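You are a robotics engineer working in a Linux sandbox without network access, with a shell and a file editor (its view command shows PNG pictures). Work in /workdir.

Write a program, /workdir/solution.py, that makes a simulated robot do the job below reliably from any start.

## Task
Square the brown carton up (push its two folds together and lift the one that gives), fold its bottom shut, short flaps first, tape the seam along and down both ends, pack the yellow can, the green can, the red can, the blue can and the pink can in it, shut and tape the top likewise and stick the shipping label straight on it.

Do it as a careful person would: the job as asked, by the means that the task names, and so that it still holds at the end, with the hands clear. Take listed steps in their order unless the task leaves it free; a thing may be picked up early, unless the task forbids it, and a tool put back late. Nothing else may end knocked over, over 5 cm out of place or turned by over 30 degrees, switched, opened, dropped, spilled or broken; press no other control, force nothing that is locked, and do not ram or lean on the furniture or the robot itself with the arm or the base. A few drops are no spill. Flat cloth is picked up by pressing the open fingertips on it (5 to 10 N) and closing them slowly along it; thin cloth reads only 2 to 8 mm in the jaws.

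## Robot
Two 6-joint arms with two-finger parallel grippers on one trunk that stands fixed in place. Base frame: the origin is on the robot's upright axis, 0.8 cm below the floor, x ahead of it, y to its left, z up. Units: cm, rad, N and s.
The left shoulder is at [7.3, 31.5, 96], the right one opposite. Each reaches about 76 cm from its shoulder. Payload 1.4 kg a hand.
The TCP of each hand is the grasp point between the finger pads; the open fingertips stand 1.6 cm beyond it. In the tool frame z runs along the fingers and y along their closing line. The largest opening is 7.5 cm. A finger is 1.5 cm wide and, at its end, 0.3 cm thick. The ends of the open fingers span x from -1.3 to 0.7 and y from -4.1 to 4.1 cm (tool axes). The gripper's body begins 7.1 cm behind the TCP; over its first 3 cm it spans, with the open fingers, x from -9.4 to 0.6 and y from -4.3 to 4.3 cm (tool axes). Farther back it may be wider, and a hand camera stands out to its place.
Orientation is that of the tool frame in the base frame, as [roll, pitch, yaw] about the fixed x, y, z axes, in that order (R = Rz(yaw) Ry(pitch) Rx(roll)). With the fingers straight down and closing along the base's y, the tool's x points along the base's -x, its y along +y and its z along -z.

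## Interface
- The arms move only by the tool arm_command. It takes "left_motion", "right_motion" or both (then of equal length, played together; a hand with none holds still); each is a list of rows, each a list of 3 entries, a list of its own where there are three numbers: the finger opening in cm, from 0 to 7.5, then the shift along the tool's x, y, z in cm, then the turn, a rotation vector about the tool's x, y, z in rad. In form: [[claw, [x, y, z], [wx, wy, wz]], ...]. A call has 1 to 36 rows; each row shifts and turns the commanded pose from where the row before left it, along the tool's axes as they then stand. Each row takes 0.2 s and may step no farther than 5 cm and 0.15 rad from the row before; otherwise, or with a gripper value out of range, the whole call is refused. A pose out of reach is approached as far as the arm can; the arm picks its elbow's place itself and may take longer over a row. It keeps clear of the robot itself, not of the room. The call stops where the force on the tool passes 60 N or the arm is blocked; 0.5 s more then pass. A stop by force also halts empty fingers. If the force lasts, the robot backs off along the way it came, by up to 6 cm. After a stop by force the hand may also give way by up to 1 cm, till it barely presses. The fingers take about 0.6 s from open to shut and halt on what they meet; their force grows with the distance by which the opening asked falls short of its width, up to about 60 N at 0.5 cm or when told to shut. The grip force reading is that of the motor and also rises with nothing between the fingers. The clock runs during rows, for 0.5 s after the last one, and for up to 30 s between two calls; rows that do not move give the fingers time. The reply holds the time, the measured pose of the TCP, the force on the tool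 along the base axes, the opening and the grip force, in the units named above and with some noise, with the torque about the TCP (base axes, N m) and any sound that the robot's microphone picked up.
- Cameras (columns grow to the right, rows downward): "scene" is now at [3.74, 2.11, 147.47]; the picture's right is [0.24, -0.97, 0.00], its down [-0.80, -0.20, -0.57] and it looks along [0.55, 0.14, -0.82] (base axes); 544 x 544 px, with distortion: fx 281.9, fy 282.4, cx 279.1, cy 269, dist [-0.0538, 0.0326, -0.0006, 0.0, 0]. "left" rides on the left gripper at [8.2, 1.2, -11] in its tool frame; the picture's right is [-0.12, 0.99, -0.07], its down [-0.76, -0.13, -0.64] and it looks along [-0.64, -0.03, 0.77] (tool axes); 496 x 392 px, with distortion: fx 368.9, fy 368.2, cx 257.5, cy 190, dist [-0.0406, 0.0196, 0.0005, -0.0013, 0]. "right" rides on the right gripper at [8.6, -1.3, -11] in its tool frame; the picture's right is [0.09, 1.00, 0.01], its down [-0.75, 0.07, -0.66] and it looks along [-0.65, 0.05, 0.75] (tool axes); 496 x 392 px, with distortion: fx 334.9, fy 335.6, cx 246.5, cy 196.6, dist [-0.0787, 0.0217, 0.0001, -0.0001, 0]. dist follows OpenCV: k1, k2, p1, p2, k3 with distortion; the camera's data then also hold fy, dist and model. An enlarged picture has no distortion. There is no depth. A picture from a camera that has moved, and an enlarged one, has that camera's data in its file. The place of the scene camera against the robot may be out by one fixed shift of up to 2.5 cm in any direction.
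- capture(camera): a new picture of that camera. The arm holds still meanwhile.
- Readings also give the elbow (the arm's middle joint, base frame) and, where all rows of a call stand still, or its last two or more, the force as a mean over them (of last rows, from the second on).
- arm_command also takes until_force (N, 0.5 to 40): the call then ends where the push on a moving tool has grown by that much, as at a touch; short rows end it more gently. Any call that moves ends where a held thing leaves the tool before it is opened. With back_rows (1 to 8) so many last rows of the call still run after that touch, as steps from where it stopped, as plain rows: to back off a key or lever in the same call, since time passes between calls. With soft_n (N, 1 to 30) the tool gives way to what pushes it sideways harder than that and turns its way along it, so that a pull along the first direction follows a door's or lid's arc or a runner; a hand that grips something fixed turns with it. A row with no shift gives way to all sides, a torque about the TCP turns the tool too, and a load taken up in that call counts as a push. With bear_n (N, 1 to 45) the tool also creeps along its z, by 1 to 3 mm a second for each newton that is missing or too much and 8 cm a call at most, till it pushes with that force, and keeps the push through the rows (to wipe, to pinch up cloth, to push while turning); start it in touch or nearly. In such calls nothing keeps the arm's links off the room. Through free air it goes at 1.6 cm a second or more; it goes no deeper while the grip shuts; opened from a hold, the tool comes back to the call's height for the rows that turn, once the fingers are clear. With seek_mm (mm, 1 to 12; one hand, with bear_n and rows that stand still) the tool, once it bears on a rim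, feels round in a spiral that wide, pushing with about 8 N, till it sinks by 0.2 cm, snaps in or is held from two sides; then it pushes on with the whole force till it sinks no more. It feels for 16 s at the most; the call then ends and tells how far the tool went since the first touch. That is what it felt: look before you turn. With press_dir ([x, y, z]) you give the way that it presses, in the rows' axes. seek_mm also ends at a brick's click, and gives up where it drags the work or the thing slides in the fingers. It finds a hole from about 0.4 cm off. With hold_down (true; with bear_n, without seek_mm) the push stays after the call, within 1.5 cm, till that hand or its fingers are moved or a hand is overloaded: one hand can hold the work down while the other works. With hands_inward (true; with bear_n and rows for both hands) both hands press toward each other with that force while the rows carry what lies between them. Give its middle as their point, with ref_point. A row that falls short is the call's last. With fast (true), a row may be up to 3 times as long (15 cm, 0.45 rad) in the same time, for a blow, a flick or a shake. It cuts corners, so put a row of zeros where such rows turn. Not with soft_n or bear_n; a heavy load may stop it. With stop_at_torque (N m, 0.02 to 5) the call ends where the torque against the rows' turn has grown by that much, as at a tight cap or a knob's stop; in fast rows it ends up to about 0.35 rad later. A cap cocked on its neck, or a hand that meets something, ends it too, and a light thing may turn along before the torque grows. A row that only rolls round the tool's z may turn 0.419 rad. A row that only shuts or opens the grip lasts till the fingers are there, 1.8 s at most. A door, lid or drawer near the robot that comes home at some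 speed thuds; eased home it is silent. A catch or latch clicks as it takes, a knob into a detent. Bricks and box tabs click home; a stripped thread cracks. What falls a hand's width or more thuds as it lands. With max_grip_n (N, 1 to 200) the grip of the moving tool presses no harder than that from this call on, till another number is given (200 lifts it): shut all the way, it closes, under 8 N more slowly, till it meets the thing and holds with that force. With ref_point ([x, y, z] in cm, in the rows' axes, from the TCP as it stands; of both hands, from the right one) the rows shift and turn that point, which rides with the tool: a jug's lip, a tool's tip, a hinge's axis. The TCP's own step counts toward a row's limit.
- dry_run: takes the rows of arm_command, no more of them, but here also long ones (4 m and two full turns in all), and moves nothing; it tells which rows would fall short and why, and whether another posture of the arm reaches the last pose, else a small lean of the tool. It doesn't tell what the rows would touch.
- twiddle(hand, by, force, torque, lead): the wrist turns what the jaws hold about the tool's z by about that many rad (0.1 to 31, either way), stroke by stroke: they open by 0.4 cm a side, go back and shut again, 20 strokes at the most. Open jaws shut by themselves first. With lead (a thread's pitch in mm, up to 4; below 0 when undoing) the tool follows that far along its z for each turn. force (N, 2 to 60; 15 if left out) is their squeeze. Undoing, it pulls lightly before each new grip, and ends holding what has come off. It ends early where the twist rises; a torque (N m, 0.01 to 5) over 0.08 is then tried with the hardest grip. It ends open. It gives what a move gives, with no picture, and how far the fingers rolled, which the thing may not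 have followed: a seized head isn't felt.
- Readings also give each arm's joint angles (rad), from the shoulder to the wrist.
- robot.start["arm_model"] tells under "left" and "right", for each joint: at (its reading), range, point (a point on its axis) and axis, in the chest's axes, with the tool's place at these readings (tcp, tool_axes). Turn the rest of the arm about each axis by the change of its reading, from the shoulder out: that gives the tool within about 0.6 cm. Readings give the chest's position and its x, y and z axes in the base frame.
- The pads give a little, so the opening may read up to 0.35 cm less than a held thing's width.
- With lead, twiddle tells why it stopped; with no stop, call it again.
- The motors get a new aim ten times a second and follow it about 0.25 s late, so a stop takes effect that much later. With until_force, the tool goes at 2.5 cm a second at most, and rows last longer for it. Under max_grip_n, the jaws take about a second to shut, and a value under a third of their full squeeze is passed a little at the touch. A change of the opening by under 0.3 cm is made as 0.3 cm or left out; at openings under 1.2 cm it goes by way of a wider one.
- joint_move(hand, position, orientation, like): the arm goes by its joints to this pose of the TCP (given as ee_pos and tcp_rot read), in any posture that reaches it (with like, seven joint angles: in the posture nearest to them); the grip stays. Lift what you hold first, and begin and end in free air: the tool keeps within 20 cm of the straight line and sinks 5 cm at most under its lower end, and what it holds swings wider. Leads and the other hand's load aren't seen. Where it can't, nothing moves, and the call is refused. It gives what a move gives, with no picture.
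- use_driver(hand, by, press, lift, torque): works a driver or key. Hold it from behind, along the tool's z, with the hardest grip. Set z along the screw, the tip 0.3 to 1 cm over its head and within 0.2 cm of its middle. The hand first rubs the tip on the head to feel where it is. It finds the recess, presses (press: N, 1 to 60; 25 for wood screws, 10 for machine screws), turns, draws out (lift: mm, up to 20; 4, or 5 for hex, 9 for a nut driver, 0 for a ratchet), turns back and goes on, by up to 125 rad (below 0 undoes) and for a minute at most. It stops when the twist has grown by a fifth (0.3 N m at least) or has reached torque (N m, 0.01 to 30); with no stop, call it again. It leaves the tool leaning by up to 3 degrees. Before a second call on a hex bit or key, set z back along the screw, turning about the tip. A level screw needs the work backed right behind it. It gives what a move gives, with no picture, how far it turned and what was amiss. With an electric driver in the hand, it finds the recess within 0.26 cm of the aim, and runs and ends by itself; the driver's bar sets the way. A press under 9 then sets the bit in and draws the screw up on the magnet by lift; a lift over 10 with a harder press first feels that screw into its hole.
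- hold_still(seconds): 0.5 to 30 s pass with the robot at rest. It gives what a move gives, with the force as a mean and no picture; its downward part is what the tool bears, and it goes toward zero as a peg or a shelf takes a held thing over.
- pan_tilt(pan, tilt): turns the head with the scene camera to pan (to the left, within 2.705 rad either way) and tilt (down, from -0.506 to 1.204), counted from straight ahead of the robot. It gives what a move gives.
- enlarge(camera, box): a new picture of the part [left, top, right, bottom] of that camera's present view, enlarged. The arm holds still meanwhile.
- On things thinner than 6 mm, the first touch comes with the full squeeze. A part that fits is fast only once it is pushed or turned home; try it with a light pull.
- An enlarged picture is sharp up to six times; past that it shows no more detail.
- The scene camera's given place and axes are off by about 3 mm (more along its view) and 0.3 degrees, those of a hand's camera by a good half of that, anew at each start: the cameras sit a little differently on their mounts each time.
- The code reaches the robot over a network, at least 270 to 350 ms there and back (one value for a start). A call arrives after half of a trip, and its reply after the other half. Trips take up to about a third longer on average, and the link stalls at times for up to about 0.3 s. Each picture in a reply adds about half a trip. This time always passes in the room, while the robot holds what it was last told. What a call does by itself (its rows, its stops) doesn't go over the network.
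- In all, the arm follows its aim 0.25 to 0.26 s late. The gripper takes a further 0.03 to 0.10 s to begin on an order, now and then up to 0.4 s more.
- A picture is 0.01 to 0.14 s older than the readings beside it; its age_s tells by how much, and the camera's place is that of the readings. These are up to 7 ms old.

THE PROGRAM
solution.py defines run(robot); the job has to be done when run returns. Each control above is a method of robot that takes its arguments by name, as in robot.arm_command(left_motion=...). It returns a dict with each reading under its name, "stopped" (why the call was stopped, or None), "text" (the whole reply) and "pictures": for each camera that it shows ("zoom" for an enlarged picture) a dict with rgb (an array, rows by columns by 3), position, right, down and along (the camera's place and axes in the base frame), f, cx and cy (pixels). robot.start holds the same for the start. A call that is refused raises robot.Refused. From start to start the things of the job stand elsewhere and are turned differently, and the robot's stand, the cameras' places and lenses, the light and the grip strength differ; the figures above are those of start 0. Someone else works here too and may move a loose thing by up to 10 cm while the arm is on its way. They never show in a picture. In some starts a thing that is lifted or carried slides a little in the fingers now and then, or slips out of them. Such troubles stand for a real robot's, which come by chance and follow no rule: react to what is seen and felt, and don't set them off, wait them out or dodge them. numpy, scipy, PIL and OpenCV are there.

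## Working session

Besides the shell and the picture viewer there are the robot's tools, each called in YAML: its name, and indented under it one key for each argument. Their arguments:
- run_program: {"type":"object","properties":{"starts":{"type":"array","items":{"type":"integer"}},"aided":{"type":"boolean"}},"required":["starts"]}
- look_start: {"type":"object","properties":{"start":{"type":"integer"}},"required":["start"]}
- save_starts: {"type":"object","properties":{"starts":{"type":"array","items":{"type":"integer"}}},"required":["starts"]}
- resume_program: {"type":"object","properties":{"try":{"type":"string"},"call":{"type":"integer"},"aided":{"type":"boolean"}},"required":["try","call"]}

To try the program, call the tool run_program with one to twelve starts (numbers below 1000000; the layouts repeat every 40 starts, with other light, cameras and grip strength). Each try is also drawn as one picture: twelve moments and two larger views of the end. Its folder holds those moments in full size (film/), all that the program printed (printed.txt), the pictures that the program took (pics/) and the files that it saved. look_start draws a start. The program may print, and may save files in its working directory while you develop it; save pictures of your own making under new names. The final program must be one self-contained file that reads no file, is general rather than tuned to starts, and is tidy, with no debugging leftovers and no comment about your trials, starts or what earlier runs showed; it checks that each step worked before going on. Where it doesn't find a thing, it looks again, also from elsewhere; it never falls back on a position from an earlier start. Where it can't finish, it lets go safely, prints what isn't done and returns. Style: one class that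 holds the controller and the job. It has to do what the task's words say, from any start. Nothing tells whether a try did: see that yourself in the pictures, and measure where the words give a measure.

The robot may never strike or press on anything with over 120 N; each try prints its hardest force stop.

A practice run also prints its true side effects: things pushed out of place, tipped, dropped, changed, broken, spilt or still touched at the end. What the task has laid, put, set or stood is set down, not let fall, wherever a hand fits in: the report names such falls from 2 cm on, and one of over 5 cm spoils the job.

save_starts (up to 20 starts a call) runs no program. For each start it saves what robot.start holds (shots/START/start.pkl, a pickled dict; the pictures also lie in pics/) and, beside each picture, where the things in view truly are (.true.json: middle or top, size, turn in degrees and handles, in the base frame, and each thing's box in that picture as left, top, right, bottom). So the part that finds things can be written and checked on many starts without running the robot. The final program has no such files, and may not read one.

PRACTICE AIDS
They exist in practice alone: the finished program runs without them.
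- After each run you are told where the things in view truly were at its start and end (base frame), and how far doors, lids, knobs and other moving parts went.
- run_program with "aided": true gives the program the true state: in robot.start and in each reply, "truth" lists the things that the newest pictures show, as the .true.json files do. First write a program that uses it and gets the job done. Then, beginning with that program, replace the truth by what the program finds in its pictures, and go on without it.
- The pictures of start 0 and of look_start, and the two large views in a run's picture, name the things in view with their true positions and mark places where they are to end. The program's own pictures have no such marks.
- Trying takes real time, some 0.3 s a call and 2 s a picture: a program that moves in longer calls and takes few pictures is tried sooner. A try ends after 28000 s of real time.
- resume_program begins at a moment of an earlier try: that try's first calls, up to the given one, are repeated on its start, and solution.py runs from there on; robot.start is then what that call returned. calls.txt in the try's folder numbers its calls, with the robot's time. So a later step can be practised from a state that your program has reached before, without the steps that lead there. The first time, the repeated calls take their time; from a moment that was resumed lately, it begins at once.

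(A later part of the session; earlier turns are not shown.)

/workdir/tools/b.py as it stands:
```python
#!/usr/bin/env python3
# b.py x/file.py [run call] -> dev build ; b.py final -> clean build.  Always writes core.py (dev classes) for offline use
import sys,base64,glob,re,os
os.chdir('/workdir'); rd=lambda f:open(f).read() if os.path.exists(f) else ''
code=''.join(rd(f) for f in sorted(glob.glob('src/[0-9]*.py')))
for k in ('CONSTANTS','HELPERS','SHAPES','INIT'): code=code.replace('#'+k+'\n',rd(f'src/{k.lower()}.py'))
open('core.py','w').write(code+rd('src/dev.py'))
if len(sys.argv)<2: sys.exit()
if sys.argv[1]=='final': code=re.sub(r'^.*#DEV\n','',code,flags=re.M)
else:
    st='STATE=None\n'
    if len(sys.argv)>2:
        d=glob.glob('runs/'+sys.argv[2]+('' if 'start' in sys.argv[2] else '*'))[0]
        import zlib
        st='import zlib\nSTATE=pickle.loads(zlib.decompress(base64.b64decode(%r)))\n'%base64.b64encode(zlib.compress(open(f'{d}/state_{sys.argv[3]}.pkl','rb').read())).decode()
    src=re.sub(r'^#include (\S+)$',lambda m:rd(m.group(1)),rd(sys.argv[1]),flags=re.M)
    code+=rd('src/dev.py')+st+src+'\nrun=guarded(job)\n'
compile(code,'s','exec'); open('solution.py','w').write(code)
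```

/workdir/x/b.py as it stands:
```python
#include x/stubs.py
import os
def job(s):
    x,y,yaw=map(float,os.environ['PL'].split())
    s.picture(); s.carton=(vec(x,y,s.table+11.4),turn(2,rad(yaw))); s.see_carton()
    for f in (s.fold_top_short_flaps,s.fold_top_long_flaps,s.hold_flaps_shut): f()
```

run_program:
  starts: [296,301,302,303,304,305,306,309,310,311,313,315]

```text
start 296: the program ran to its end; ended at 1187 s after 551 calls; force stops 0; side effects: none; picture: runs/113_start296/film.png
truly, at the start (base frame, cm): yellow can middle [31.2, 44.3, 79.1], turned 76.0 degrees; brown carton inside top [45.0, 18.4, 82.7], turned -84.0 degrees; green can middle [47.8, 35.2, 79.1], turned 11.0 degrees; red can middle [67.5, 46.1, 79.1], turned 113.0 degrees; blue can middle [65.7, 28.0, 79.1], turned -128.0 degrees; pink can middle [44.9, 42.0, 79.1], turned 171.0 degrees; brown carton back bottom flap middle [42.2, 3.0, 75.9], turned to 0.0 degrees (shut 90.0, open 0.0); brown carton front bottom flap middle [40.6, 17.9, 75.0], turned to 0.0 degrees (shut 90.0, open 0.0); brown carton back wall middle [51.5, 4.0, 75.9], turned to 178.0 degrees (shut 90.0, open 0.0); brown carton left bottom flap middle [40.6, 20.9, 75.7], turned to 0.0 degrees (shut 90.0, open 0.0); brown carton left wall middle [49.6, 21.9, 75.7], turned to 2.0 degrees (shut 90.0, open 0.0); brown carton back top flap middle [60.9, 5.0, 75.9], turned to 0.0 degrees (shut 90.0, open 0.0); red tape gun middle [49.7, -25.0, 77.7], turned -112.0 degrees; brown carton front top flap middle [59.2, 19.9, 75.0], turned to 0.0 degrees (shut 90.0, open 0.0); brown carton left top flap middle [58.5, 22.9, 75.7], turned to 0.0 degrees (shut 90.0, open 0.0)
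truly, at the end (base frame, cm): brown carton middle [43.1, -7.2, 80.6], turned 165.0 degrees; pink can middle [41.6, 5.5, 79.8], turned 156.0 degrees; shipping label middle [45.4, -3.2, 86.3], turned -104.0 degrees; red tape gun middle [48.2, -30.2, 77.7], turned -113.0 degrees
truly, parts that move: brown carton back bottom flap turns from 90 (shut) to 0 (open) degrees: 0 at the start, -14 to 90.4 on the way, 90 at the end; brown carton front bottom flap turns from 90 (shut) to 0 (open) degrees: 0 at the start, -12 to 90.4 on the way, 90 at the end; brown carton back wall turns from 90 (shut) to 0 (open) degrees: 178 at the start, 45 to 178 on the way, 92.6 at the end; brown carton left bottom flap turns from 90 (shut) to 0 (open) degrees: 0 at the start, -1.1 to 160.8 on the way, 89.7 at the end; brown carton left wall turns from 90 (shut) to 0 (open) degrees: 2 at the start, 2 to 135 on the way, 87.4 at the end; brown carton back top flap turns from 90 (shut) to 0 (open) degrees: 0 at the start, -13.3 to 90.3 on the way, 90.2 at the end; brown carton front top flap turns from 90 (shut) to 0 (open) degrees: 0 at the start, -13.5 to 90.6 on the way, 90.2 at the end; brown carton left top flap turns from 90 (shut) to 0 (open) degrees: 0 at the start, -0.4 to 101.4 on the way, 89.9 at the end
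The carton is packed, taped and labelled.

start 301: the program ran to its end; ended at 1182 s after 556 calls; force stops 0; side effects: none; picture: runs/113_start301/film.png
truly, at the start (base frame, cm): brown carton middle [44.3, 0.0, 74.3], turned -87.0 degrees; yellow can middle [47.8, 37.5, 78.3], turned 66.0 degrees; brown carton inside top [39.4, -0.3, 82.0], turned -87.0 degrees; green can middle [38.0, 26.4, 78.3], turned 153.0 degrees; red can middle [42.8, 17.5, 78.3], turned 177.0 degrees; blue can middle [63.1, 26.8, 78.3], turned 140.0 degrees; pink can middle [30.6, 20.7, 78.3], turned 64.0 degrees; brown carton back bottom flap middle [35.8, -15.5, 75.2], turned to 0.0 degrees (shut 90.0, open 0.0); brown carton front bottom flap middle [35.0, -0.5, 74.3], turned to 0.0 degrees (shut 90.0, open 0.0); brown carton left bottom flap middle [35.2, 2.5, 74.9], turned to 0.0 degrees (shut 90.0, open 0.0); brown carton back wall middle [45.2, -15.0, 75.2], turned to 178.0 degrees (shut 90.0, open 0.0); brown carton left wall middle [44.2, 3.0, 74.9], turned to 2.0 degrees (shut 90.0, open 0.0); brown carton back top flap middle [54.5, -14.5, 75.2], turned to 0.0 degrees (shut 90.0, open 0.0); brown carton front top flap middle [53.7, 0.5, 74.3], turned to 0.0 degrees (shut 90.0, open 0.0); brown carton left top flap middle [53.2, 3.5, 74.9], turned to 0.0 degrees (shut 90.0, open 0.0)
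truly, at the end (base frame, cm): brown carton middle [45.2, -4.6, 79.8], turned -172.0 degrees; pink can middle [38.7, 5.6, 79.0], turned -38.0 degrees; shipping label middle [44.8, -52.7, 81.6], turned -94.0 degrees; red tape gun middle [29.9, -48.0, 77.0], turned -108.0 degrees; label feeder middle [47.4, -52.9, 77.9], turned -94.0 degrees
truly, parts that move: brown carton back bottom flap turns from 90 (shut) to 0 (open) degrees: 0 at the start, -15.1 to 90.4 on the way, 90 at the end; brown carton front bottom flap turns from 90 (shut) to 0 (open) degrees: 0 at the start, -13.9 to 90.5 on the way, 90 at the end; brown carton left bottom flap turns from 90 (shut) to 0 (open) degrees: 0 at the start, -0.4 to 162.8 on the way, 89.7 at the end; brown carton back wall turns from 90 (shut) to 0 (open) degrees: 178 at the start, 45 to 178 on the way, 92.6 at the end; brown carton left wall turns from 90 (shut) to 0 (open) degrees: 2 at the start, 2 to 135 on the way, 87.4 at the end; brown carton back top flap turns from 90 (shut) to 0 (open) degrees: 0 at the start, -13.2 to 90.3 on the way, 90.2 at the end; brown carton front top flap turns from 90 (shut) to 0 (open) degrees: 0 at the start, -13.5 to 90.6 on the way, 90.2 at the end; brown carton left top flap turns from 90 (shut) to 0 (open) degrees: 0 at the start, -0.2 to 102 on the way, 89.9 at the end
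Trying again: the carton does not follow the hands.
Trying again: the carton does not follow the hands.
Stopped: the carton does not follow the hands. Not done: sticking the label on.

start 302: the program ran to its end; ended at 1162 s after 523 calls; force stops 0; side effects: none; picture: runs/113_start302/film.png
truly, at the start (base frame, cm): brown carton middle [33.2, 11.0, 73.3], turned -99.0 degrees; yellow can middle [57.6, 12.4, 77.2], turned -16.0 degrees; brown carton inside top [28.3, 11.8, 80.9], turned -99.0 degrees; green can middle [39.2, 31.1, 77.2], turned -37.0 degrees; red can middle [48.2, 26.3, 77.2], turned 72.0 degrees; blue can middle [34.1, 40.8, 77.2], turned -91.0 degrees; pink can middle [24.3, 38.5, 77.2], turned 126.0 degrees; shipping label middle [48.3, -30.7, 80.6], turned -96.0 degrees; brown carton back wall middle [30.8, -3.8, 74.2], turned to 178.0 degrees (shut 90.0, open 0.0); brown carton back bottom flap middle [21.5, -2.2, 74.2], turned to 0.0 degrees (shut 90.0, open 0.0); brown carton back top flap middle [40.0, -5.3, 74.2], turned to 0.0 degrees (shut 90.0, open 0.0); brown carton left bottom flap middle [24.8, 15.5, 73.9], turned to 0.0 degrees (shut 90.0, open 0.0); brown carton left wall middle [33.7, 14.0, 73.9], turned to 2.0 degrees (shut 90.0, open 0.0); brown carton front bottom flap middle [23.9, 12.6, 73.3], turned to 0.0 degrees (shut 90.0, open 0.0); brown carton left top flap middle [42.6, 12.5, 73.9], turned to 0.0 degrees (shut 90.0, open 0.0); brown carton front top flap middle [42.5, 9.5, 73.3], turned to 0.0 degrees (shut 90.0, open 0.0)
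truly, at the end (base frame, cm): brown carton middle [40.0, -7.2, 78.8], turned 165.0 degrees; pink can middle [38.5, 5.5, 77.9], turned -41.0 degrees; shipping label middle [40.7, -3.3, 84.6], turned -104.0 degrees; red tape gun middle [34.5, -36.8, 76.0], turned -75.0 degrees; label feeder middle [50.8, -31.0, 76.8], turned -96.0 degrees
truly, parts that move: brown carton back wall turns from 90 (shut) to 0 (open) degrees: 178 at the start, 45 to 178 on the way, 92.6 at the end; brown carton back bottom flap turns from 90 (shut) to 0 (open) degrees: 0 at the start, -12.9 to 90.5 on the way, 90 at the end; brown carton back top flap turns from 90 (shut) to 0 (open) degrees: 0 at the start, -13.1 to 90.3 on the way, 90.2 at the end; brown carton left bottom flap turns from 90 (shut) to 0 (open) degrees: 0 at the start, -0.2 to 162.4 on the way, 89.7 at the end; brown carton left wall turns from 90 (shut) to 0 (open) degrees: 2 at the start, 2 to 135 on the way, 87.4 at the end; brown carton front bottom flap turns from 90 (shut) to 0 (open) degrees: 0 at the start, -13.1 to 90.5 on the way, 90 at the end; brown carton left top flap turns from 90 (shut) to 0 (open) degrees: 0 at the start, -1.2 to 103.5 on the way, 90 at the end; brown carton front top flap turns from 90 (shut) to 0 (open) degrees: 0 at the start, -13.3 to 90.7 on the way, 90.3 at the end
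The carton is packed, taped and labelled.

start 303: the program ran to its end; ended at 1161 s after 516 calls; force stops 0; side effects: none; picture: runs/113_start303/film.png
truly, at the start (base frame, cm): brown carton middle [47.4, 5.1, 74.8], turned -79.0 degrees; yellow can middle [51.8, 23.8, 78.7], turned 33.0 degrees; brown carton inside top [42.5, 4.2, 82.4], turned -79.0 degrees; green can middle [43.2, 37.7, 78.7], turned 160.0 degrees; red can middle [32.3, 33.2, 78.7], turned -131.0 degrees; blue can middle [57.7, 37.7, 78.7], turned 73.0 degrees; pink can middle [38.5, 25.8, 78.7], turned 46.0 degrees; brown carton front bottom flap middle [38.2, 3.4, 74.8], turned to 0.0 degrees (shut 90.0, open 0.0); brown carton left bottom flap middle [38.0, 6.4, 75.4], turned to 0.0 degrees (shut 90.0, open 0.0); brown carton back bottom flap middle [41.0, -11.4, 75.7], turned to 0.0 degrees (shut 90.0, open 0.0); brown carton left wall middle [46.8, 8.1, 75.4], turned to 2.0 degrees (shut 90.0, open 0.0); brown carton back wall middle [50.2, -9.6, 75.7], turned to 178.0 degrees (shut 90.0, open 0.0); brown carton left top flap middle [55.7, 9.8, 75.4], turned to 0.0 degrees (shut 90.0, open 0.0); brown carton front top flap middle [56.6, 6.9, 74.8], turned to 0.0 degrees (shut 90.0, open 0.0); brown carton back top flap middle [59.4, -7.8, 75.7], turned to 0.0 degrees (shut 90.0, open 0.0)
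truly, at the end (base frame, cm): brown carton middle [39.5, -7.1, 80.3], turned 166.0 degrees; pink can middle [37.6, 5.2, 79.4], turned -79.0 degrees; shipping label middle [39.8, -2.7, 86.1], turned -104.0 degrees; red tape gun middle [40.1, -40.6, 77.5], turned -77.0 degrees; label feeder middle [59.2, -43.8, 78.3], turned -109.0 degrees
truly, parts that move: brown carton front bottom flap turns from 90 (shut) to 0 (open) degrees: 0 at the start, -13.7 to 90.4 on the way, 90 at the end; brown carton left bottom flap turns from 90 (shut) to 0 (open) degrees: 0 at the start, 0 to 161.3 on the way, 89.7 at the end; brown carton back bottom flap turns from 90 (shut) to 0 (open) degrees: 0 at the start, -12.8 to 90.4 on the way, 90 at the end; brown carton left wall turns from 90 (shut) to 0 (open) degrees: 2 at the start, 2 to 135 on the way, 87.4 at the end; brown carton back wall turns from 90 (shut) to 0 (open) degrees: 178 at the start, 45 to 178 on the way, 92.6 at the end; brown carton left top flap turns from 90 (shut) to 0 (open) degrees: 0 at the start, -1.2 to 103.9 on the way, 89.9 at the end; brown carton front top flap turns from 90 (shut) to 0 (open) degrees: 0 at the start, -12.6 to 90.3 on the way, 90.2 at the end; brown carton back top flap turns from 90 (shut) to 0 (open) degrees: 0 at the start, -12.5 to 90.3 on the way, 90.3 at the end
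The carton is packed, taped and labelled.

start 304: the program ran to its end; ended at 1259 s after 590 calls; force stops 0; side effects: none; picture: runs/113_start304/film.png
truly, at the start (base frame, cm): brown carton middle [44.8, -2.2, 74.6], turned -108.0 degrees; yellow can middle [52.5, 21.1, 78.9], turned -125.0 degrees; brown carton inside top [40.1, -0.7, 82.3], turned -108.0 degrees; green can middle [30.4, 31.3, 78.9], turned 22.0 degrees; red can middle [43.9, 37.7, 78.9], turned -74.0 degrees; blue can middle [36.1, 14.7, 78.9], turned 179.0 degrees; pink can middle [29.0, 17.1, 78.9], turned -22.0 degrees; shipping label middle [54.7, -42.9, 82.0], turned -97.0 degrees; red tape gun middle [37.1, -41.6, 77.3], turned -47.0 degrees; brown carton left bottom flap middle [37.2, 3.5, 75.3], turned to 0.0 degrees (shut 90.0, open 0.0); brown carton front bottom flap middle [35.9, 0.7, 74.6], turned to 0.0 degrees (shut 90.0, open 0.0); brown carton right wall middle [39.1, -19.3, 74.9], turned to 2.0 degrees (shut 90.0, open 0.0); brown carton right bottom flap middle [30.6, -16.5, 74.9], turned to -0.0 degrees (shut 90.0, open 0.0); label feeder middle [57.3, -43.2, 78.2], turned -97.0 degrees; brown carton left wall middle [45.8, 0.6, 75.3], turned to 2.0 degrees (shut 90.0, open 0.0); brown carton right top flap middle [47.7, -22.1, 74.9], turned to -0.0 degrees (shut 90.0, open 0.0)
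truly, at the end (base frame, cm): brown carton middle [40.3, -7.4, 80.2], turned 164.0 degrees; pink can middle [39.1, 5.0, 79.6], turned 179.0 degrees; shipping label middle [41.0, -3.0, 85.9], turned -105.0 degrees; red tape gun middle [36.9, -41.6, 77.3], turned -46.0 degrees; label feeder middle [57.3, -43.2, 78.2], turned -97.0 degrees
truly, parts that move: brown carton left bottom flap turns from 90 (shut) to 0 (open) degrees: 0 at the start, -0.9 to 161.7 on the way, 89.7 at the end; brown carton front bottom flap turns from 90 (shut) to 0 (open) degrees: 0 at the start, -13.8 to 90.6 on the way, 90 at the end; brown carton right wall turns from 90 (shut) to 0 (open) degrees: 2 at the start, 2 to 135 on the way, 87.4 at the end; brown carton right bottom flap turns from 90 (shut) to 0 (open) degrees: -0 at the start, -7.5 to 160.4 on the way, 89.7 at the end; brown carton left wall turns from 90 (shut) to 0 (open) degrees: 2 at the start, 2 to 135 on the way, 87.4 at the end; brown carton right top flap turns from 90 (shut) to 0 (open) degrees: -0 at the start, -0 to 98.8 on the way, 89.9 at the end; brown carton back wall turns from 90 (shut) to 0 (open) degrees: 178 at the start, 45 to 178 on the way, 92.6 at the end; brown carton back bottom flap turns from 90 (shut) to 0 (open) degrees: 0 at the start, -11.7 to 90.5 on the way, 90 at the end
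Trying again: the pink can slipped out of the hand.
Trying again: the red can slipped out of the hand.
The carton is packed, taped and labelled.

start 305: the program ran to its end; ended at 1217 s after 536 calls; force stops 0; side effects: none; picture: runs/113_start305/film.png
truly, at the start (base frame, cm): brown carton middle [46.6, 5.3, 73.5], turned -68.0 degrees; yellow can middle [53.5, 24.7, 77.7], turned -34.0 degrees; brown carton inside top [42.0, 3.4, 81.1], turned -68.0 degrees; green can middle [40.3, 43.1, 77.7], turned 46.0 degrees; red can middle [77.4, 32.1, 77.7], turned -118.0 degrees; blue can middle [44.0, 27.2, 77.7], turned -77.0 degrees; pink can middle [61.6, 39.0, 77.7], turned -135.0 degrees; brown carton left bottom flap middle [37.1, 4.7, 74.1], turned to 0.0 degrees (shut 90.0, open 0.0); brown carton front bottom flap middle [37.9, 1.7, 73.5], turned to 0.0 degrees (shut 90.0, open 0.0); brown carton back bottom flap middle [43.6, -12.1, 74.4], turned to 0.0 degrees (shut 90.0, open 0.0); brown carton left wall middle [45.4, 8.1, 74.1], turned to 2.0 degrees (shut 90.0, open 0.0); brown carton back wall middle [52.3, -8.6, 74.4], turned to 178.0 degrees (shut 90.0, open 0.0); brown carton left top flap middle [53.7, 11.5, 74.1], turned to 0.0 degrees (shut 90.0, open 0.0); brown carton front top flap middle [55.2, 8.9, 73.5], turned to 0.0 degrees (shut 90.0, open 0.0); brown carton back top flap middle [60.9, -5.0, 74.4], turned to 0.0 degrees (shut 90.0, open 0.0); red tape gun middle [41.8, -35.1, 76.2], turned -93.0 degrees
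truly, at the end (base frame, cm): brown carton middle [42.4, -6.9, 79.0], turned 167.0 degrees; pink can middle [40.4, 5.5, 78.4], turned 141.0 degrees; shipping label middle [42.9, -2.3, 84.8], turned -101.0 degrees; red tape gun middle [41.0, -35.5, 76.2], turned -91.0 degrees; label feeder middle [59.7, -40.5, 77.0], turned -110.0 degrees
truly, parts that move: brown carton left bottom flap turns from 90 (shut) to 0 (open) degrees: 0 at the start, -0.4 to 161.7 on the way, 89.7 at the end; brown carton front bottom flap turns from 90 (shut) to 0 (open) degrees: 0 at the start, -12.4 to 90.5 on the way, 90 at the end; brown carton back bottom flap turns from 90 (shut) to 0 (open) degrees: 0 at the start, -13.5 to 90.5 on the way, 90 at the end; brown carton left wall turns from 90 (shut) to 0 (open) degrees: 2 at the start, 2 to 135 on the way, 87.4 at the end; brown carton back wall turns from 90 (shut) to 0 (open) degrees: 178 at the start, 45 to 178 on the way, 92.6 at the end; brown carton left top flap turns from 90 (shut) to 0 (open) degrees: 0 at the start, -0.6 to 99.2 on the way, 89.9 at the end; brown carton front top flap turns from 90 (shut) to 0 (open) degrees: 0 at the start, -13.1 to 90.3 on the way, 90.2 at the end; brown carton back top flap turns from 90 (shut) to 0 (open) degrees: 0 at the start, -12.7 to 90.3 on the way, 90.2 at the end
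The carton is packed, taped and labelled.

start 306: the program ran to its end; ended at 1342 s after 599 calls; force stops 0; side effects: none; picture: runs/113_start306/film.png
truly, at the start (base frame, cm): brown carton middle [44.9, -0.2, 74.1], turned -97.0 degrees; yellow can middle [63.5, -8.0, 78.3], turned 146.0 degrees; brown carton inside top [39.9, 0.4, 81.7], turned -97.0 degrees; green can middle [48.5, 16.7, 78.3], turned -80.0 degrees; red can middle [35.9, 21.0, 78.3], turned 96.0 degrees; blue can middle [63.1, 13.8, 78.3], turned -15.0 degrees; pink can middle [51.4, 28.9, 78.3], turned -38.0 degrees; shipping label middle [58.4, -33.6, 81.4], turned -102.0 degrees; brown carton back bottom flap middle [33.6, -13.9, 75.0], turned to 0.0 degrees (shut 90.0, open 0.0); brown carton left bottom flap middle [36.3, 3.9, 74.7], turned to 0.0 degrees (shut 90.0, open 0.0); brown carton back wall middle [42.9, -15.1, 75.0], turned to 178.0 degrees (shut 90.0, open 0.0); brown carton front bottom flap middle [35.6, 1.0, 74.1], turned to 0.0 degrees (shut 90.0, open 0.0); brown carton left wall middle [45.3, 2.7, 74.7], turned to 2.0 degrees (shut 90.0, open 0.0); brown carton back top flap middle [52.2, -16.3, 75.0], turned to 0.0 degrees (shut 90.0, open 0.0); brown carton front top flap middle [54.2, -1.5, 74.1], turned to 0.0 degrees (shut 90.0, open 0.0); brown carton left top flap middle [54.2, 1.6, 74.7], turned to 0.0 degrees (shut 90.0, open 0.0)
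truly, at the end (base frame, cm): brown carton middle [38.6, -8.0, 79.6], turned 163.0 degrees; pink can middle [37.0, 4.6, 79.0], turned 23.0 degrees; shipping label middle [39.3, -3.7, 85.4], turned -106.0 degrees; red tape gun middle [39.4, -47.1, 76.8], turned -116.0 degrees; label feeder middle [60.9, -34.2, 77.6], turned -102.0 degrees
truly, parts that move: brown carton back bottom flap turns from 90 (shut) to 0 (open) degrees: 0 at the start, -13.4 to 90.5 on the way, 90 at the end; brown carton left bottom flap turns from 90 (shut) to 0 (open) degrees: 0 at the start, -0.6 to 160.9 on the way, 89.7 at the end; brown carton back wall turns from 90 (shut) to 0 (open) degrees: 178 at the start, 45 to 178 on the way, 92.6 at the end; brown carton front bottom flap turns from 90 (shut) to 0 (open) degrees: 0 at the start, -11.7 to 90.5 on the way, 90 at the end; brown carton left wall turns from 90 (shut) to 0 (open) degrees: 2 at the start, 2 to 135 on the way, 87.4 at the end; brown carton back top flap turns from 90 (shut) to 0 (open) degrees: 0 at the start, -13.5 to 90.3 on the way, 90.2 at the end; brown carton front top flap turns from 90 (shut) to 0 (open) degrees: 0 at the start, -13.6 to 90.5 on the way, 90.2 at the end; brown carton left top flap turns from 90 (shut) to 0 (open) degrees: 0 at the start, -1.2 to 98.5 on the way, 89.9 at the end
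Trying again: the red can slipped out of the hand.
The carton is packed, taped and labelled.

start 309: the program ran to its end; ended at 1201 s after 534 calls; force stops 0; side effects: none; picture: runs/113_start309/film.png
truly, at the start (base frame, cm): brown carton middle [42.1, -1.0, 73.9], turned -89.0 degrees; yellow can middle [50.2, 22.1, 77.9], turned -42.0 degrees; brown carton inside top [37.1, -1.1, 81.6], turned -89.0 degrees; green can middle [65.3, 19.4, 77.9], turned 119.0 degrees; red can middle [39.0, 26.8, 77.9], turned 146.0 degrees; blue can middle [33.0, 14.8, 77.9], turned -40.0 degrees; pink can middle [61.1, 34.7, 77.9], turned -178.0 degrees; shipping label middle [55.3, -45.2, 81.2], turned -86.0 degrees; brown carton front bottom flap middle [32.7, -1.1, 73.9], turned to 0.0 degrees (shut 90.0, open 0.0); brown carton left bottom flap middle [33.1, 1.9, 74.5], turned to 0.0 degrees (shut 90.0, open 0.0); brown carton back bottom flap middle [32.9, -16.1, 74.8], turned to 0.0 degrees (shut 90.0, open 0.0); brown carton left wall middle [42.0, 2.0, 74.5], turned to 2.0 degrees (shut 90.0, open 0.0); brown carton back wall middle [42.2, -16.0, 74.8], turned to 178.0 degrees (shut 90.0, open 0.0); brown carton left top flap middle [51.0, 2.1, 74.5], turned to 0.0 degrees (shut 90.0, open 0.0); brown carton front top flap middle [51.5, -1.0, 73.9], turned to 0.0 degrees (shut 90.0, open 0.0); brown carton back top flap middle [51.6, -15.9, 74.8], turned to 0.0 degrees (shut 90.0, open 0.0)
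truly, at the end (base frame, cm): brown carton middle [44.6, -4.5, 79.4], turned -165.0 degrees; pink can middle [37.4, 5.6, 78.6], turned 136.0 degrees; shipping label middle [43.3, -0.1, 85.2], turned -76.0 degrees; red tape gun middle [37.3, -44.4, 76.6], turned -81.0 degrees; label feeder middle [57.9, -45.0, 77.5], turned -86.0 degrees
truly, parts that move: brown carton front bottom flap turns from 90 (shut) to 0 (open) degrees: 0 at the start, -11.7 to 90.4 on the way, 90 at the end; brown carton left bottom flap turns from 90 (shut) to 0 (open) degrees: 0 at the start, -0.7 to 161.4 on the way, 89.7 at the end; brown carton back bottom flap turns from 90 (shut) to 0 (open) degrees: 0 at the start, -13.8 to 90.4 on the way, 90 at the end; brown carton left wall turns from 90 (shut) to 0 (open) degrees: 2 at the start, 2 to 135 on the way, 87.4 at the end; brown carton back wall turns from 90 (shut) to 0 (open) degrees: 178 at the start, 45 to 178 on the way, 92.6 at the end; brown carton left top flap turns from 90 (shut) to 0 (open) degrees: 0 at the start, -0.8 to 103.5 on the way, 89.9 at the end; brown carton front top flap turns from 90 (shut) to 0 (open) degrees: 0 at the start, -12.8 to 90.6 on the way, 90.2 at the end; brown carton back top flap turns from 90 (shut) to 0 (open) degrees: 0 at the start, -12.8 to 90.3 on the way, 90.2 at the end
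The carton is packed, taped and labelled.

start 310: the program ran to its end; ended at 1313 s after 597 calls; force stops 0; side effects: none; picture: runs/113_start310/film.png
truly, at the start (base frame, cm): brown carton middle [44.5, 1.6, 73.6], turned -74.0 degrees; yellow can middle [69.1, 6.7, 78.1], turned 80.0 degrees; brown carton inside top [39.7, 0.2, 81.3], turned -74.0 degrees; green can middle [45.9, 22.6, 78.1], turned 10.0 degrees; red can middle [70.5, 40.3, 78.1], turned -176.0 degrees; blue can middle [68.0, 16.7, 78.1], turned 101.0 degrees; pink can middle [53.9, 29.5, 78.1], turned -67.0 degrees; shipping label middle [59.9, -31.9, 81.0], turned -102.0 degrees; red tape gun middle [38.2, -36.4, 76.3], turned -76.0 degrees; brown carton right bottom flap middle [41.0, -18.2, 73.9], turned to -0.0 degrees (shut 90.0, open 0.0); brown carton back bottom flap middle [39.7, -15.4, 74.5], turned to 0.0 degrees (shut 90.0, open 0.0); label feeder middle [62.4, -32.5, 77.2], turned -102.0 degrees; brown carton back wall middle [48.7, -12.8, 74.5], turned to 178.0 degrees (shut 90.0, open 0.0)
truly, at the end (base frame, cm): brown carton middle [43.0, -7.9, 79.2], turned 168.0 degrees; pink can middle [41.0, 4.7, 78.8], turned -129.0 degrees; shipping label middle [43.6, -3.3, 84.9], turned -101.0 degrees; red tape gun middle [37.2, -36.8, 76.3], turned -75.0 degrees; label feeder middle [62.4, -32.5, 77.2], turned -102.0 degrees
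truly, parts that move: brown carton right bottom flap turns from 90 (shut) to 0 (open) degrees: -0 at the start, -6.6 to 161.2 on the way, 89.7 at the end; brown carton back bottom flap turns from 90 (shut) to 0 (open) degrees: 0 at the start, -13 to 90.4 on the way, 90 at the end; brown carton back wall turns from 90 (shut) to 0 (open) degrees: 178 at the start, 45 to 178 on the way, 92.6 at the end; brown carton left bottom flap turns from 90 (shut) to 0 (open) degrees: 0 at the start, -0.1 to 161.5 on the way, 89.7 at the end; brown carton left wall turns from 90 (shut) to 0 (open) degrees: 2 at the start, 2 to 135 on the way, 87.4 at the end; brown carton front bottom flap turns from 90 (shut) to 0 (open) degrees: 0 at the start, -13.3 to 90.5 on the way, 90 at the end; brown carton left top flap turns from 90 (shut) to 0 (open) degrees: 0 at the start, -1.2 to 95.1 on the way, 89.9 at the end; brown carton front top flap turns from 90 (shut) to 0 (open) degrees: 0 at the start, -12.6 to 90.4 on the way, 90.2 at the end
Trying again: the blue can is out of reach.
The carton is packed, taped and labelled.

start 311: the program ran to its end; ended at 344 s after 194 calls; force stops 0; side effects: none; picture: runs/113_start311/film.png
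truly, at the start (base frame, cm): brown carton middle [49.5, 6.9, 73.2], turned -107.0 degrees; yellow can middle [33.7, 54.2, 77.6], turned 41.0 degrees; brown carton inside top [44.8, 8.4, 80.9], turned -107.0 degrees; green can middle [44.7, 25.8, 77.6], turned -41.0 degrees; red can middle [50.9, 36.0, 77.6], turned -129.0 degrees; blue can middle [61.6, 32.4, 77.6], turned 142.0 degrees; pink can middle [33.0, 37.6, 77.6], turned -6.0 degrees; shipping label middle [55.7, -29.6, 80.5], turned -70.0 degrees; brown carton back bottom flap middle [36.1, -4.5, 74.1], turned to 0.0 degrees (shut 90.0, open 0.0); brown carton back wall middle [45.0, -7.4, 74.1], turned to 178.0 degrees (shut 90.0, open 0.0); brown carton front bottom flap middle [40.6, 9.8, 73.2], turned to 0.0 degrees (shut 90.0, open 0.0); brown carton left bottom flap middle [41.8, 12.5, 73.8], turned to 0.0 degrees (shut 90.0, open 0.0); brown carton left wall middle [50.4, 9.8, 73.8], turned to 2.0 degrees (shut 90.0, open 0.0); brown carton back top flap middle [54.0, -10.2, 74.1], turned to 0.0 degrees (shut 90.0, open 0.0); brown carton front top flap middle [58.5, 4.1, 73.2], turned to 0.0 degrees (shut 90.0, open 0.0); brown carton left top flap middle [59.0, 7.1, 73.8], turned to 0.0 degrees (shut 90.0, open 0.0)
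truly, at the end (base frame, cm): brown carton middle [39.8, 4.3, 73.2], turned -103.0 degrees; yellow can middle [33.7, 54.2, 77.6], turned 41.0 degrees; brown carton inside top [34.9, 5.4, 80.9], turned -103.0 degrees; green can middle [27.4, 27.8, 77.6], turned -81.0 degrees; red can middle [47.5, 39.5, 77.6], turned 160.0 degrees; blue can middle [47.5, 49.7, 77.6], turned 91.0 degrees; pink can middle [33.0, 37.6, 77.6], turned -6.0 degrees; shipping label middle [55.7, -29.6, 80.5], turned -70.0 degrees; red tape gun middle [33.0, -36.1, 75.9], turned -49.0 degrees; label feeder middle [58.1, -28.7, 76.8], turned -70.0 degrees
truly, parts that move: brown carton back bottom flap turns from 90 (shut) to 0 (open) degrees: 0 at the start, 0 to 0.5 on the way, 0.5 at the end; brown carton back wall turns from 90 (shut) to 0 (open) degrees: 178 at the start, 71.1 to 178 on the way, 126.6 at the end; brown carton front bottom flap turns from 90 (shut) to 0 (open) degrees: 0 at the start, 0 to 0.1 on the way, 0.1 at the end; brown carton left bottom flap turns from 90 (shut) to 0 (open) degrees: 0 at the start, 0 to 0.3 on the way, 0.3 at the end; brown carton left wall turns from 90 (shut) to 0 (open) degrees: 2 at the start, 2 to 108.9 on the way, 53.4 at the end; brown carton back top flap turns from 90 (shut) to 0 (open) degrees: 0 at the start, 0 to 0 on the way, 0 at the end; brown carton front top flap turns from 90 (shut) to 0 (open) degrees: 0 at the start, 0 to 0 on the way, -0 at the end; brown carton left top flap turns from 90 (shut) to 0 (open) degrees: 0 at the start, 0 to 0.2 on the way, 0.2 at the end
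Trying again: a move failed: out of reach.
Trying again: a move failed: out of reach.
Stopped: a move failed: out of reach. Not done: squaring the carton up, folding its bottom shut, taping the bottom, turning the carton over, packing the cans, folding the top shut, taping the top, putting the tape gun back, sticking the label on.

start 313: the program ran to its end; ended at 1151 s after 522 calls; force stops 0; side effects: none; picture: runs/113_start313/film.png
truly, at the start (base frame, cm): brown carton middle [49.9, 10.6, 73.7], turned -111.0 degrees; yellow can middle [26.6, 45.1, 77.7], turned -16.0 degrees; brown carton inside top [45.3, 12.4, 81.4], turned -111.0 degrees; green can middle [39.6, 33.6, 77.7], turned 152.0 degrees; red can middle [48.0, 32.0, 77.7], turned 156.0 degrees; blue can middle [57.6, 42.0, 77.7], turned -100.0 degrees; pink can middle [37.7, 45.1, 77.7], turned 143.0 degrees; brown carton back bottom flap middle [35.7, 0.0, 74.6], turned to 0.0 degrees (shut 90.0, open 0.0); brown carton right bottom flap middle [35.0, -2.9, 74.0], turned to -0.0 degrees (shut 90.0, open 0.0); brown carton back wall middle [44.4, -3.4, 74.6], turned to 178.0 degrees (shut 90.0, open 0.0); brown carton front bottom flap middle [41.2, 14.0, 73.7], turned to 0.0 degrees (shut 90.0, open 0.0); brown carton left bottom flap middle [42.6, 16.7, 74.4], turned to 0.0 degrees (shut 90.0, open 0.0); brown carton left wall middle [51.0, 13.4, 74.4], turned to 2.0 degrees (shut 90.0, open 0.0); brown carton back top flap middle [53.2, -6.8, 74.6], turned to 0.0 degrees (shut 90.0, open 0.0); brown carton front top flap middle [58.7, 7.1, 73.7], turned to 0.0 degrees (shut 90.0, open 0.0); brown carton left top flap middle [59.4, 10.1, 74.4], turned to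 0.0 degrees (shut 90.0, open 0.0)
truly, at the end (base frame, cm): brown carton middle [40.7, -7.5, 79.3], turned 169.0 degrees; pink can middle [38.0, 4.3, 78.5], turned 12.0 degrees; shipping label middle [40.9, -2.8, 85.0], turned -100.0 degrees; red tape gun middle [36.6, -30.2, 76.4], turned -81.0 degrees
truly, parts that move: brown carton back bottom flap turns from 90 (shut) to 0 (open) degrees: 0 at the start, -14.1 to 90.4 on the way, 90 at the end; brown carton right bottom flap turns from 90 (shut) to 0 (open) degrees: -0 at the start, -7 to 161.3 on the way, 89.9 at the end; brown carton back wall turns from 90 (shut) to 0 (open) degrees: 178 at the start, 45 to 178 on the way, 92.6 at the end; brown carton front bottom flap turns from 90 (shut) to 0 (open) degrees: 0 at the start, -11.7 to 90.4 on the way, 90 at the end; brown carton left bottom flap turns from 90 (shut) to 0 (open) degrees: 0 at the start, -0.5 to 161.5 on the way, 89.7 at the end; brown carton left wall turns from 90 (shut) to 0 (open) degrees: 2 at the start, 2 to 135 on the way, 87.4 at the end; brown carton back top flap turns from 90 (shut) to 0 (open) degrees: 0 at the start, -13.2 to 90.3 on the way, 90.2 at the end; brown carton front top flap turns from 90 (shut) to 0 (open) degrees: 0 at the start, -13.4 to 90.3 on the way, 90.2 at the end
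The carton is packed, taped and labelled.

start 315: the program ran to its end; ended at 1180 s after 522 calls; force stops 0; side effects: none; picture: runs/113_start315/film.png
truly, at the start (base frame, cm): brown carton middle [40.1, 9.3, 74.4], turned -67.0 degrees; yellow can middle [50.4, 24.6, 78.5], turned 20.0 degrees; brown carton inside top [35.6, 7.3, 82.1], turned -67.0 degrees; green can middle [47.6, 34.3, 78.5], turned 143.0 degrees; red can middle [61.3, 34.0, 78.5], turned 95.0 degrees; blue can middle [40.8, 38.1, 78.5], turned 172.0 degrees; pink can middle [51.1, 44.8, 78.5], turned -153.0 degrees; brown carton back bottom flap middle [37.4, -8.2, 75.3], turned to 0.0 degrees (shut 90.0, open 0.0); brown carton front bottom flap middle [31.5, 5.6, 74.4], turned to 0.0 degrees (shut 90.0, open 0.0); brown carton left bottom flap middle [30.7, 8.5, 75.0], turned to 0.0 degrees (shut 90.0, open 0.0); brown carton back wall middle [46.0, -4.5, 75.3], turned to 178.0 degrees (shut 90.0, open 0.0); brown carton left wall middle [39.0, 12.0, 75.0], turned to 2.0 degrees (shut 90.0, open 0.0); brown carton back top flap middle [54.6, -0.9, 75.3], turned to 0.0 degrees (shut 90.0, open 0.0); brown carton left top flap middle [47.2, 15.6, 75.0], turned to 0.0 degrees (shut 90.0, open 0.0); brown carton front top flap middle [48.8, 12.9, 74.4], turned to 0.0 degrees (shut 90.0, open 0.0)
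truly, at the end (base frame, cm): brown carton middle [40.4, -7.2, 80.0], turned 167.0 degrees; pink can middle [38.5, 5.8, 79.2], turned -106.0 degrees; shipping label middle [40.8, -2.7, 85.7], turned -103.0 degrees; red tape gun middle [42.8, -44.6, 77.1], turned -89.0 degrees; label feeder middle [61.7, -46.1, 78.0], turned -87.0 degrees
truly, parts that move: brown carton back bottom flap turns from 90 (shut) to 0 (open) degrees: 0 at the start, -13.2 to 90.5 on the way, 90 at the end; brown carton front bottom flap turns from 90 (shut) to 0 (open) degrees: 0 at the start, -12.5 to 90.5 on the way, 90 at the end; brown carton left bottom flap turns from 90 (shut) to 0 (open) degrees: 0 at the start, -0.8 to 161 on the way, 89.7 at the end; brown carton back wall turns from 90 (shut) to 0 (open) degrees: 178 at the start, 45 to 178 on the way, 92.6 at the end; brown carton left wall turns from 90 (shut) to 0 (open) degrees: 2 at the start, 2 to 135 on the way, 87.4 at the end; brown carton back top flap turns from 90 (shut) to 0 (open) degrees: 0 at the start, -13.4 to 90.3 on the way, 90.2 at the end; brown carton left top flap turns from 90 (shut) to 0 (open) degrees: 0 at the start, -0.9 to 101 on the way, 89.9 at the end; brown carton front top flap turns from 90 (shut) to 0 (open) degrees: 0 at the start, -12.9 to 90.6 on the way, 90.2 at the end
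Trying again: the red can is out of reach.
The carton is packed, taped and labelled.
```

```bash
cd /workdir; ls runs/113_start296 runs/113_start296/film; ls runs/113_start296/pics | tail -5; cat > tools/ends.py <<'E'
import sys,glob,cv2,numpy as np
ims=[]
for d in sorted(glob.glob('/workdir/runs/%s_start*'%sys.argv[1])):
    f=sorted(glob.glob(d+'/pics/*.png')+glob.glob(d+'/pics/*.jpg'))[-1]; im=cv2.resize(cv2.imread(f),(400,400),interpolation=cv2.INTER_AREA); cv2.putText(im,d.split('start')[-1],(5,25),0,.9,(0,0,255),2); ims.append(im)
ims+=[ims[0]*0]*(-len(ims)%4)
cv2.imwrite('/tmp/m.jpg',np.vstack([np.hstack(ims[i:i+4]) for i in range(0,len(ims),4)]))
E
rm -f /tmp/m.jpg; python3 tools/ends.py 113
```

```text
runs/113_start296:
calls.txt
film
film.png
pics
printed.txt
solution.py

runs/113_start296/film:
00_0s.png
01_53s.png
02_98s.png
03_144s.png
04_172s.png
05_282s.png
06_398s.png
07_547s.png
08_683s.png
09_846s.png
10_989s.png
11_1187s.png
575_zoom.png
577_zoom.json
577_zoom.png
604_zoom.json
604_zoom.png
```

View /tmp/m.jpg

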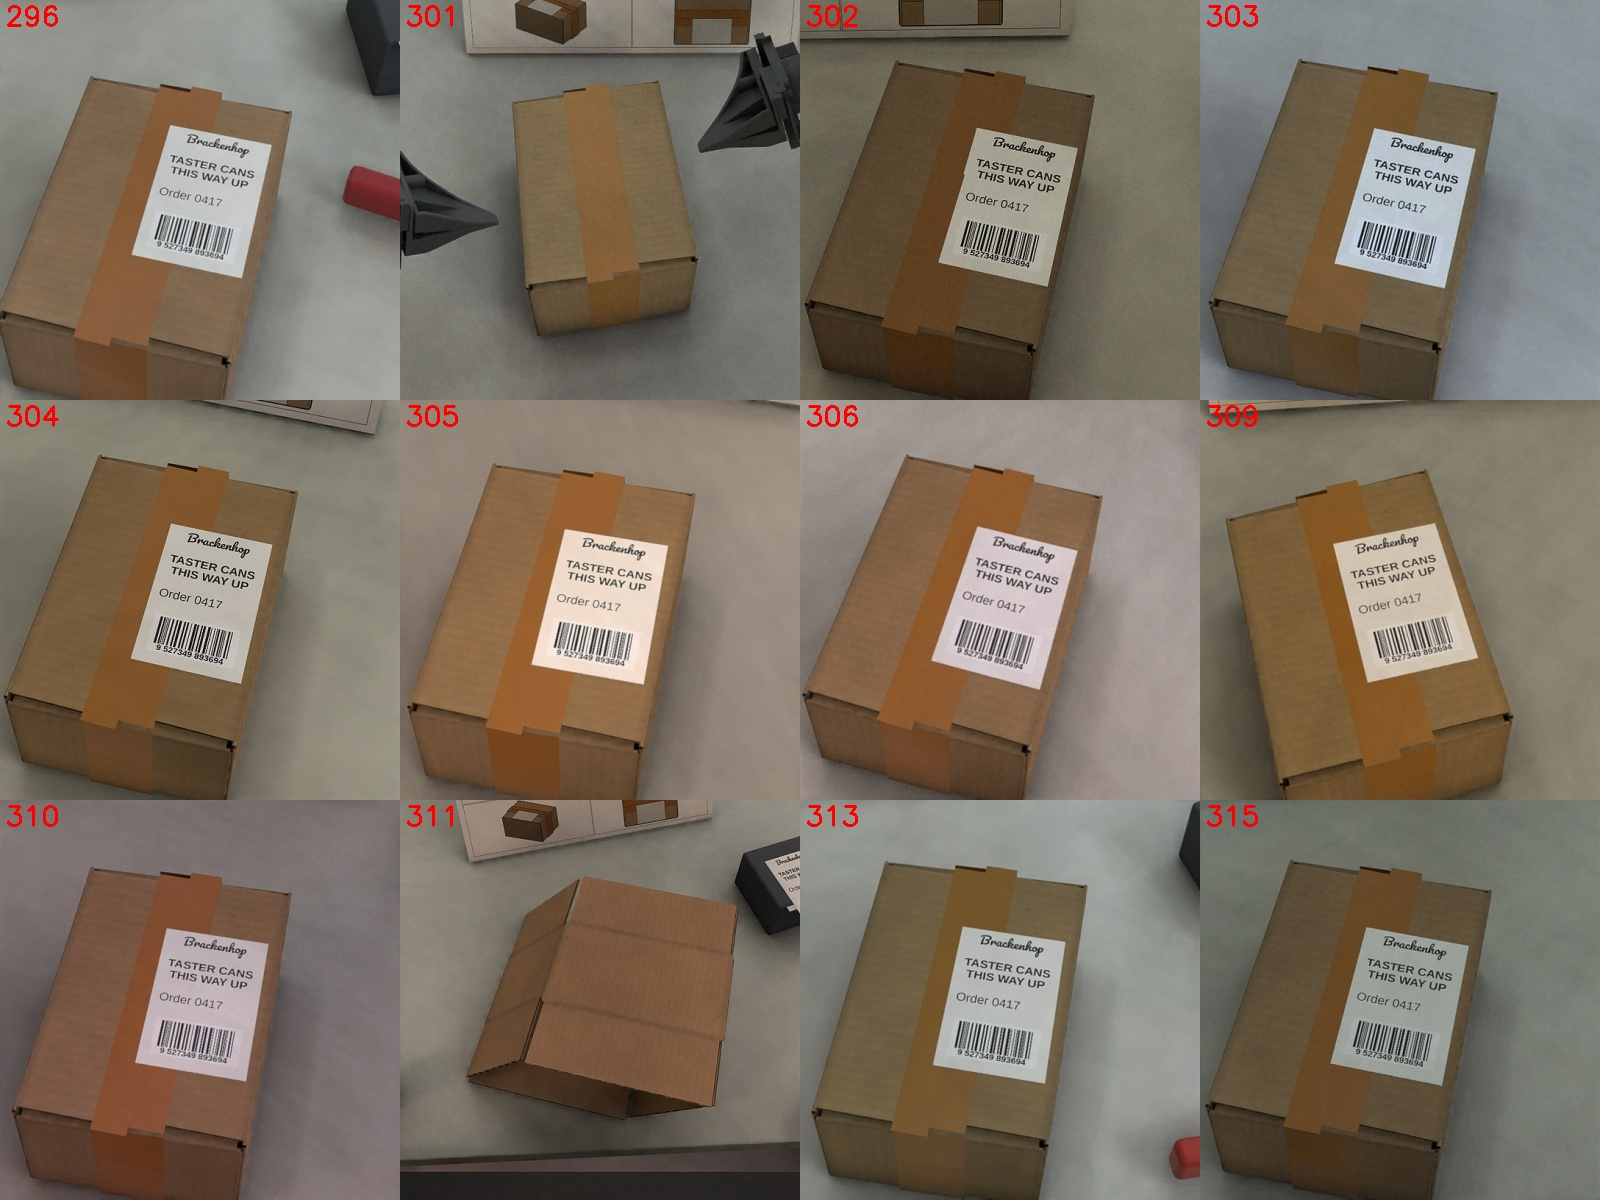

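```bash
cd /workdir && python3 tools/b.py x/full.py && tail -c 300 solution.py
```

```text
strip(' ~^') and 'File' not in l)[-700:])
        s.save('end')
    return run
STATE=None
def job(s):
    if 'FAKE' in globals(): s.calibrate=lambda:(s.park(*HANDS),setattr(s,'overview',s.picture()))
    s.work()
if 'FAKE' in globals(): exec(open('/workdir/x/fakestubs.py').read())

run=guarded(job)
```

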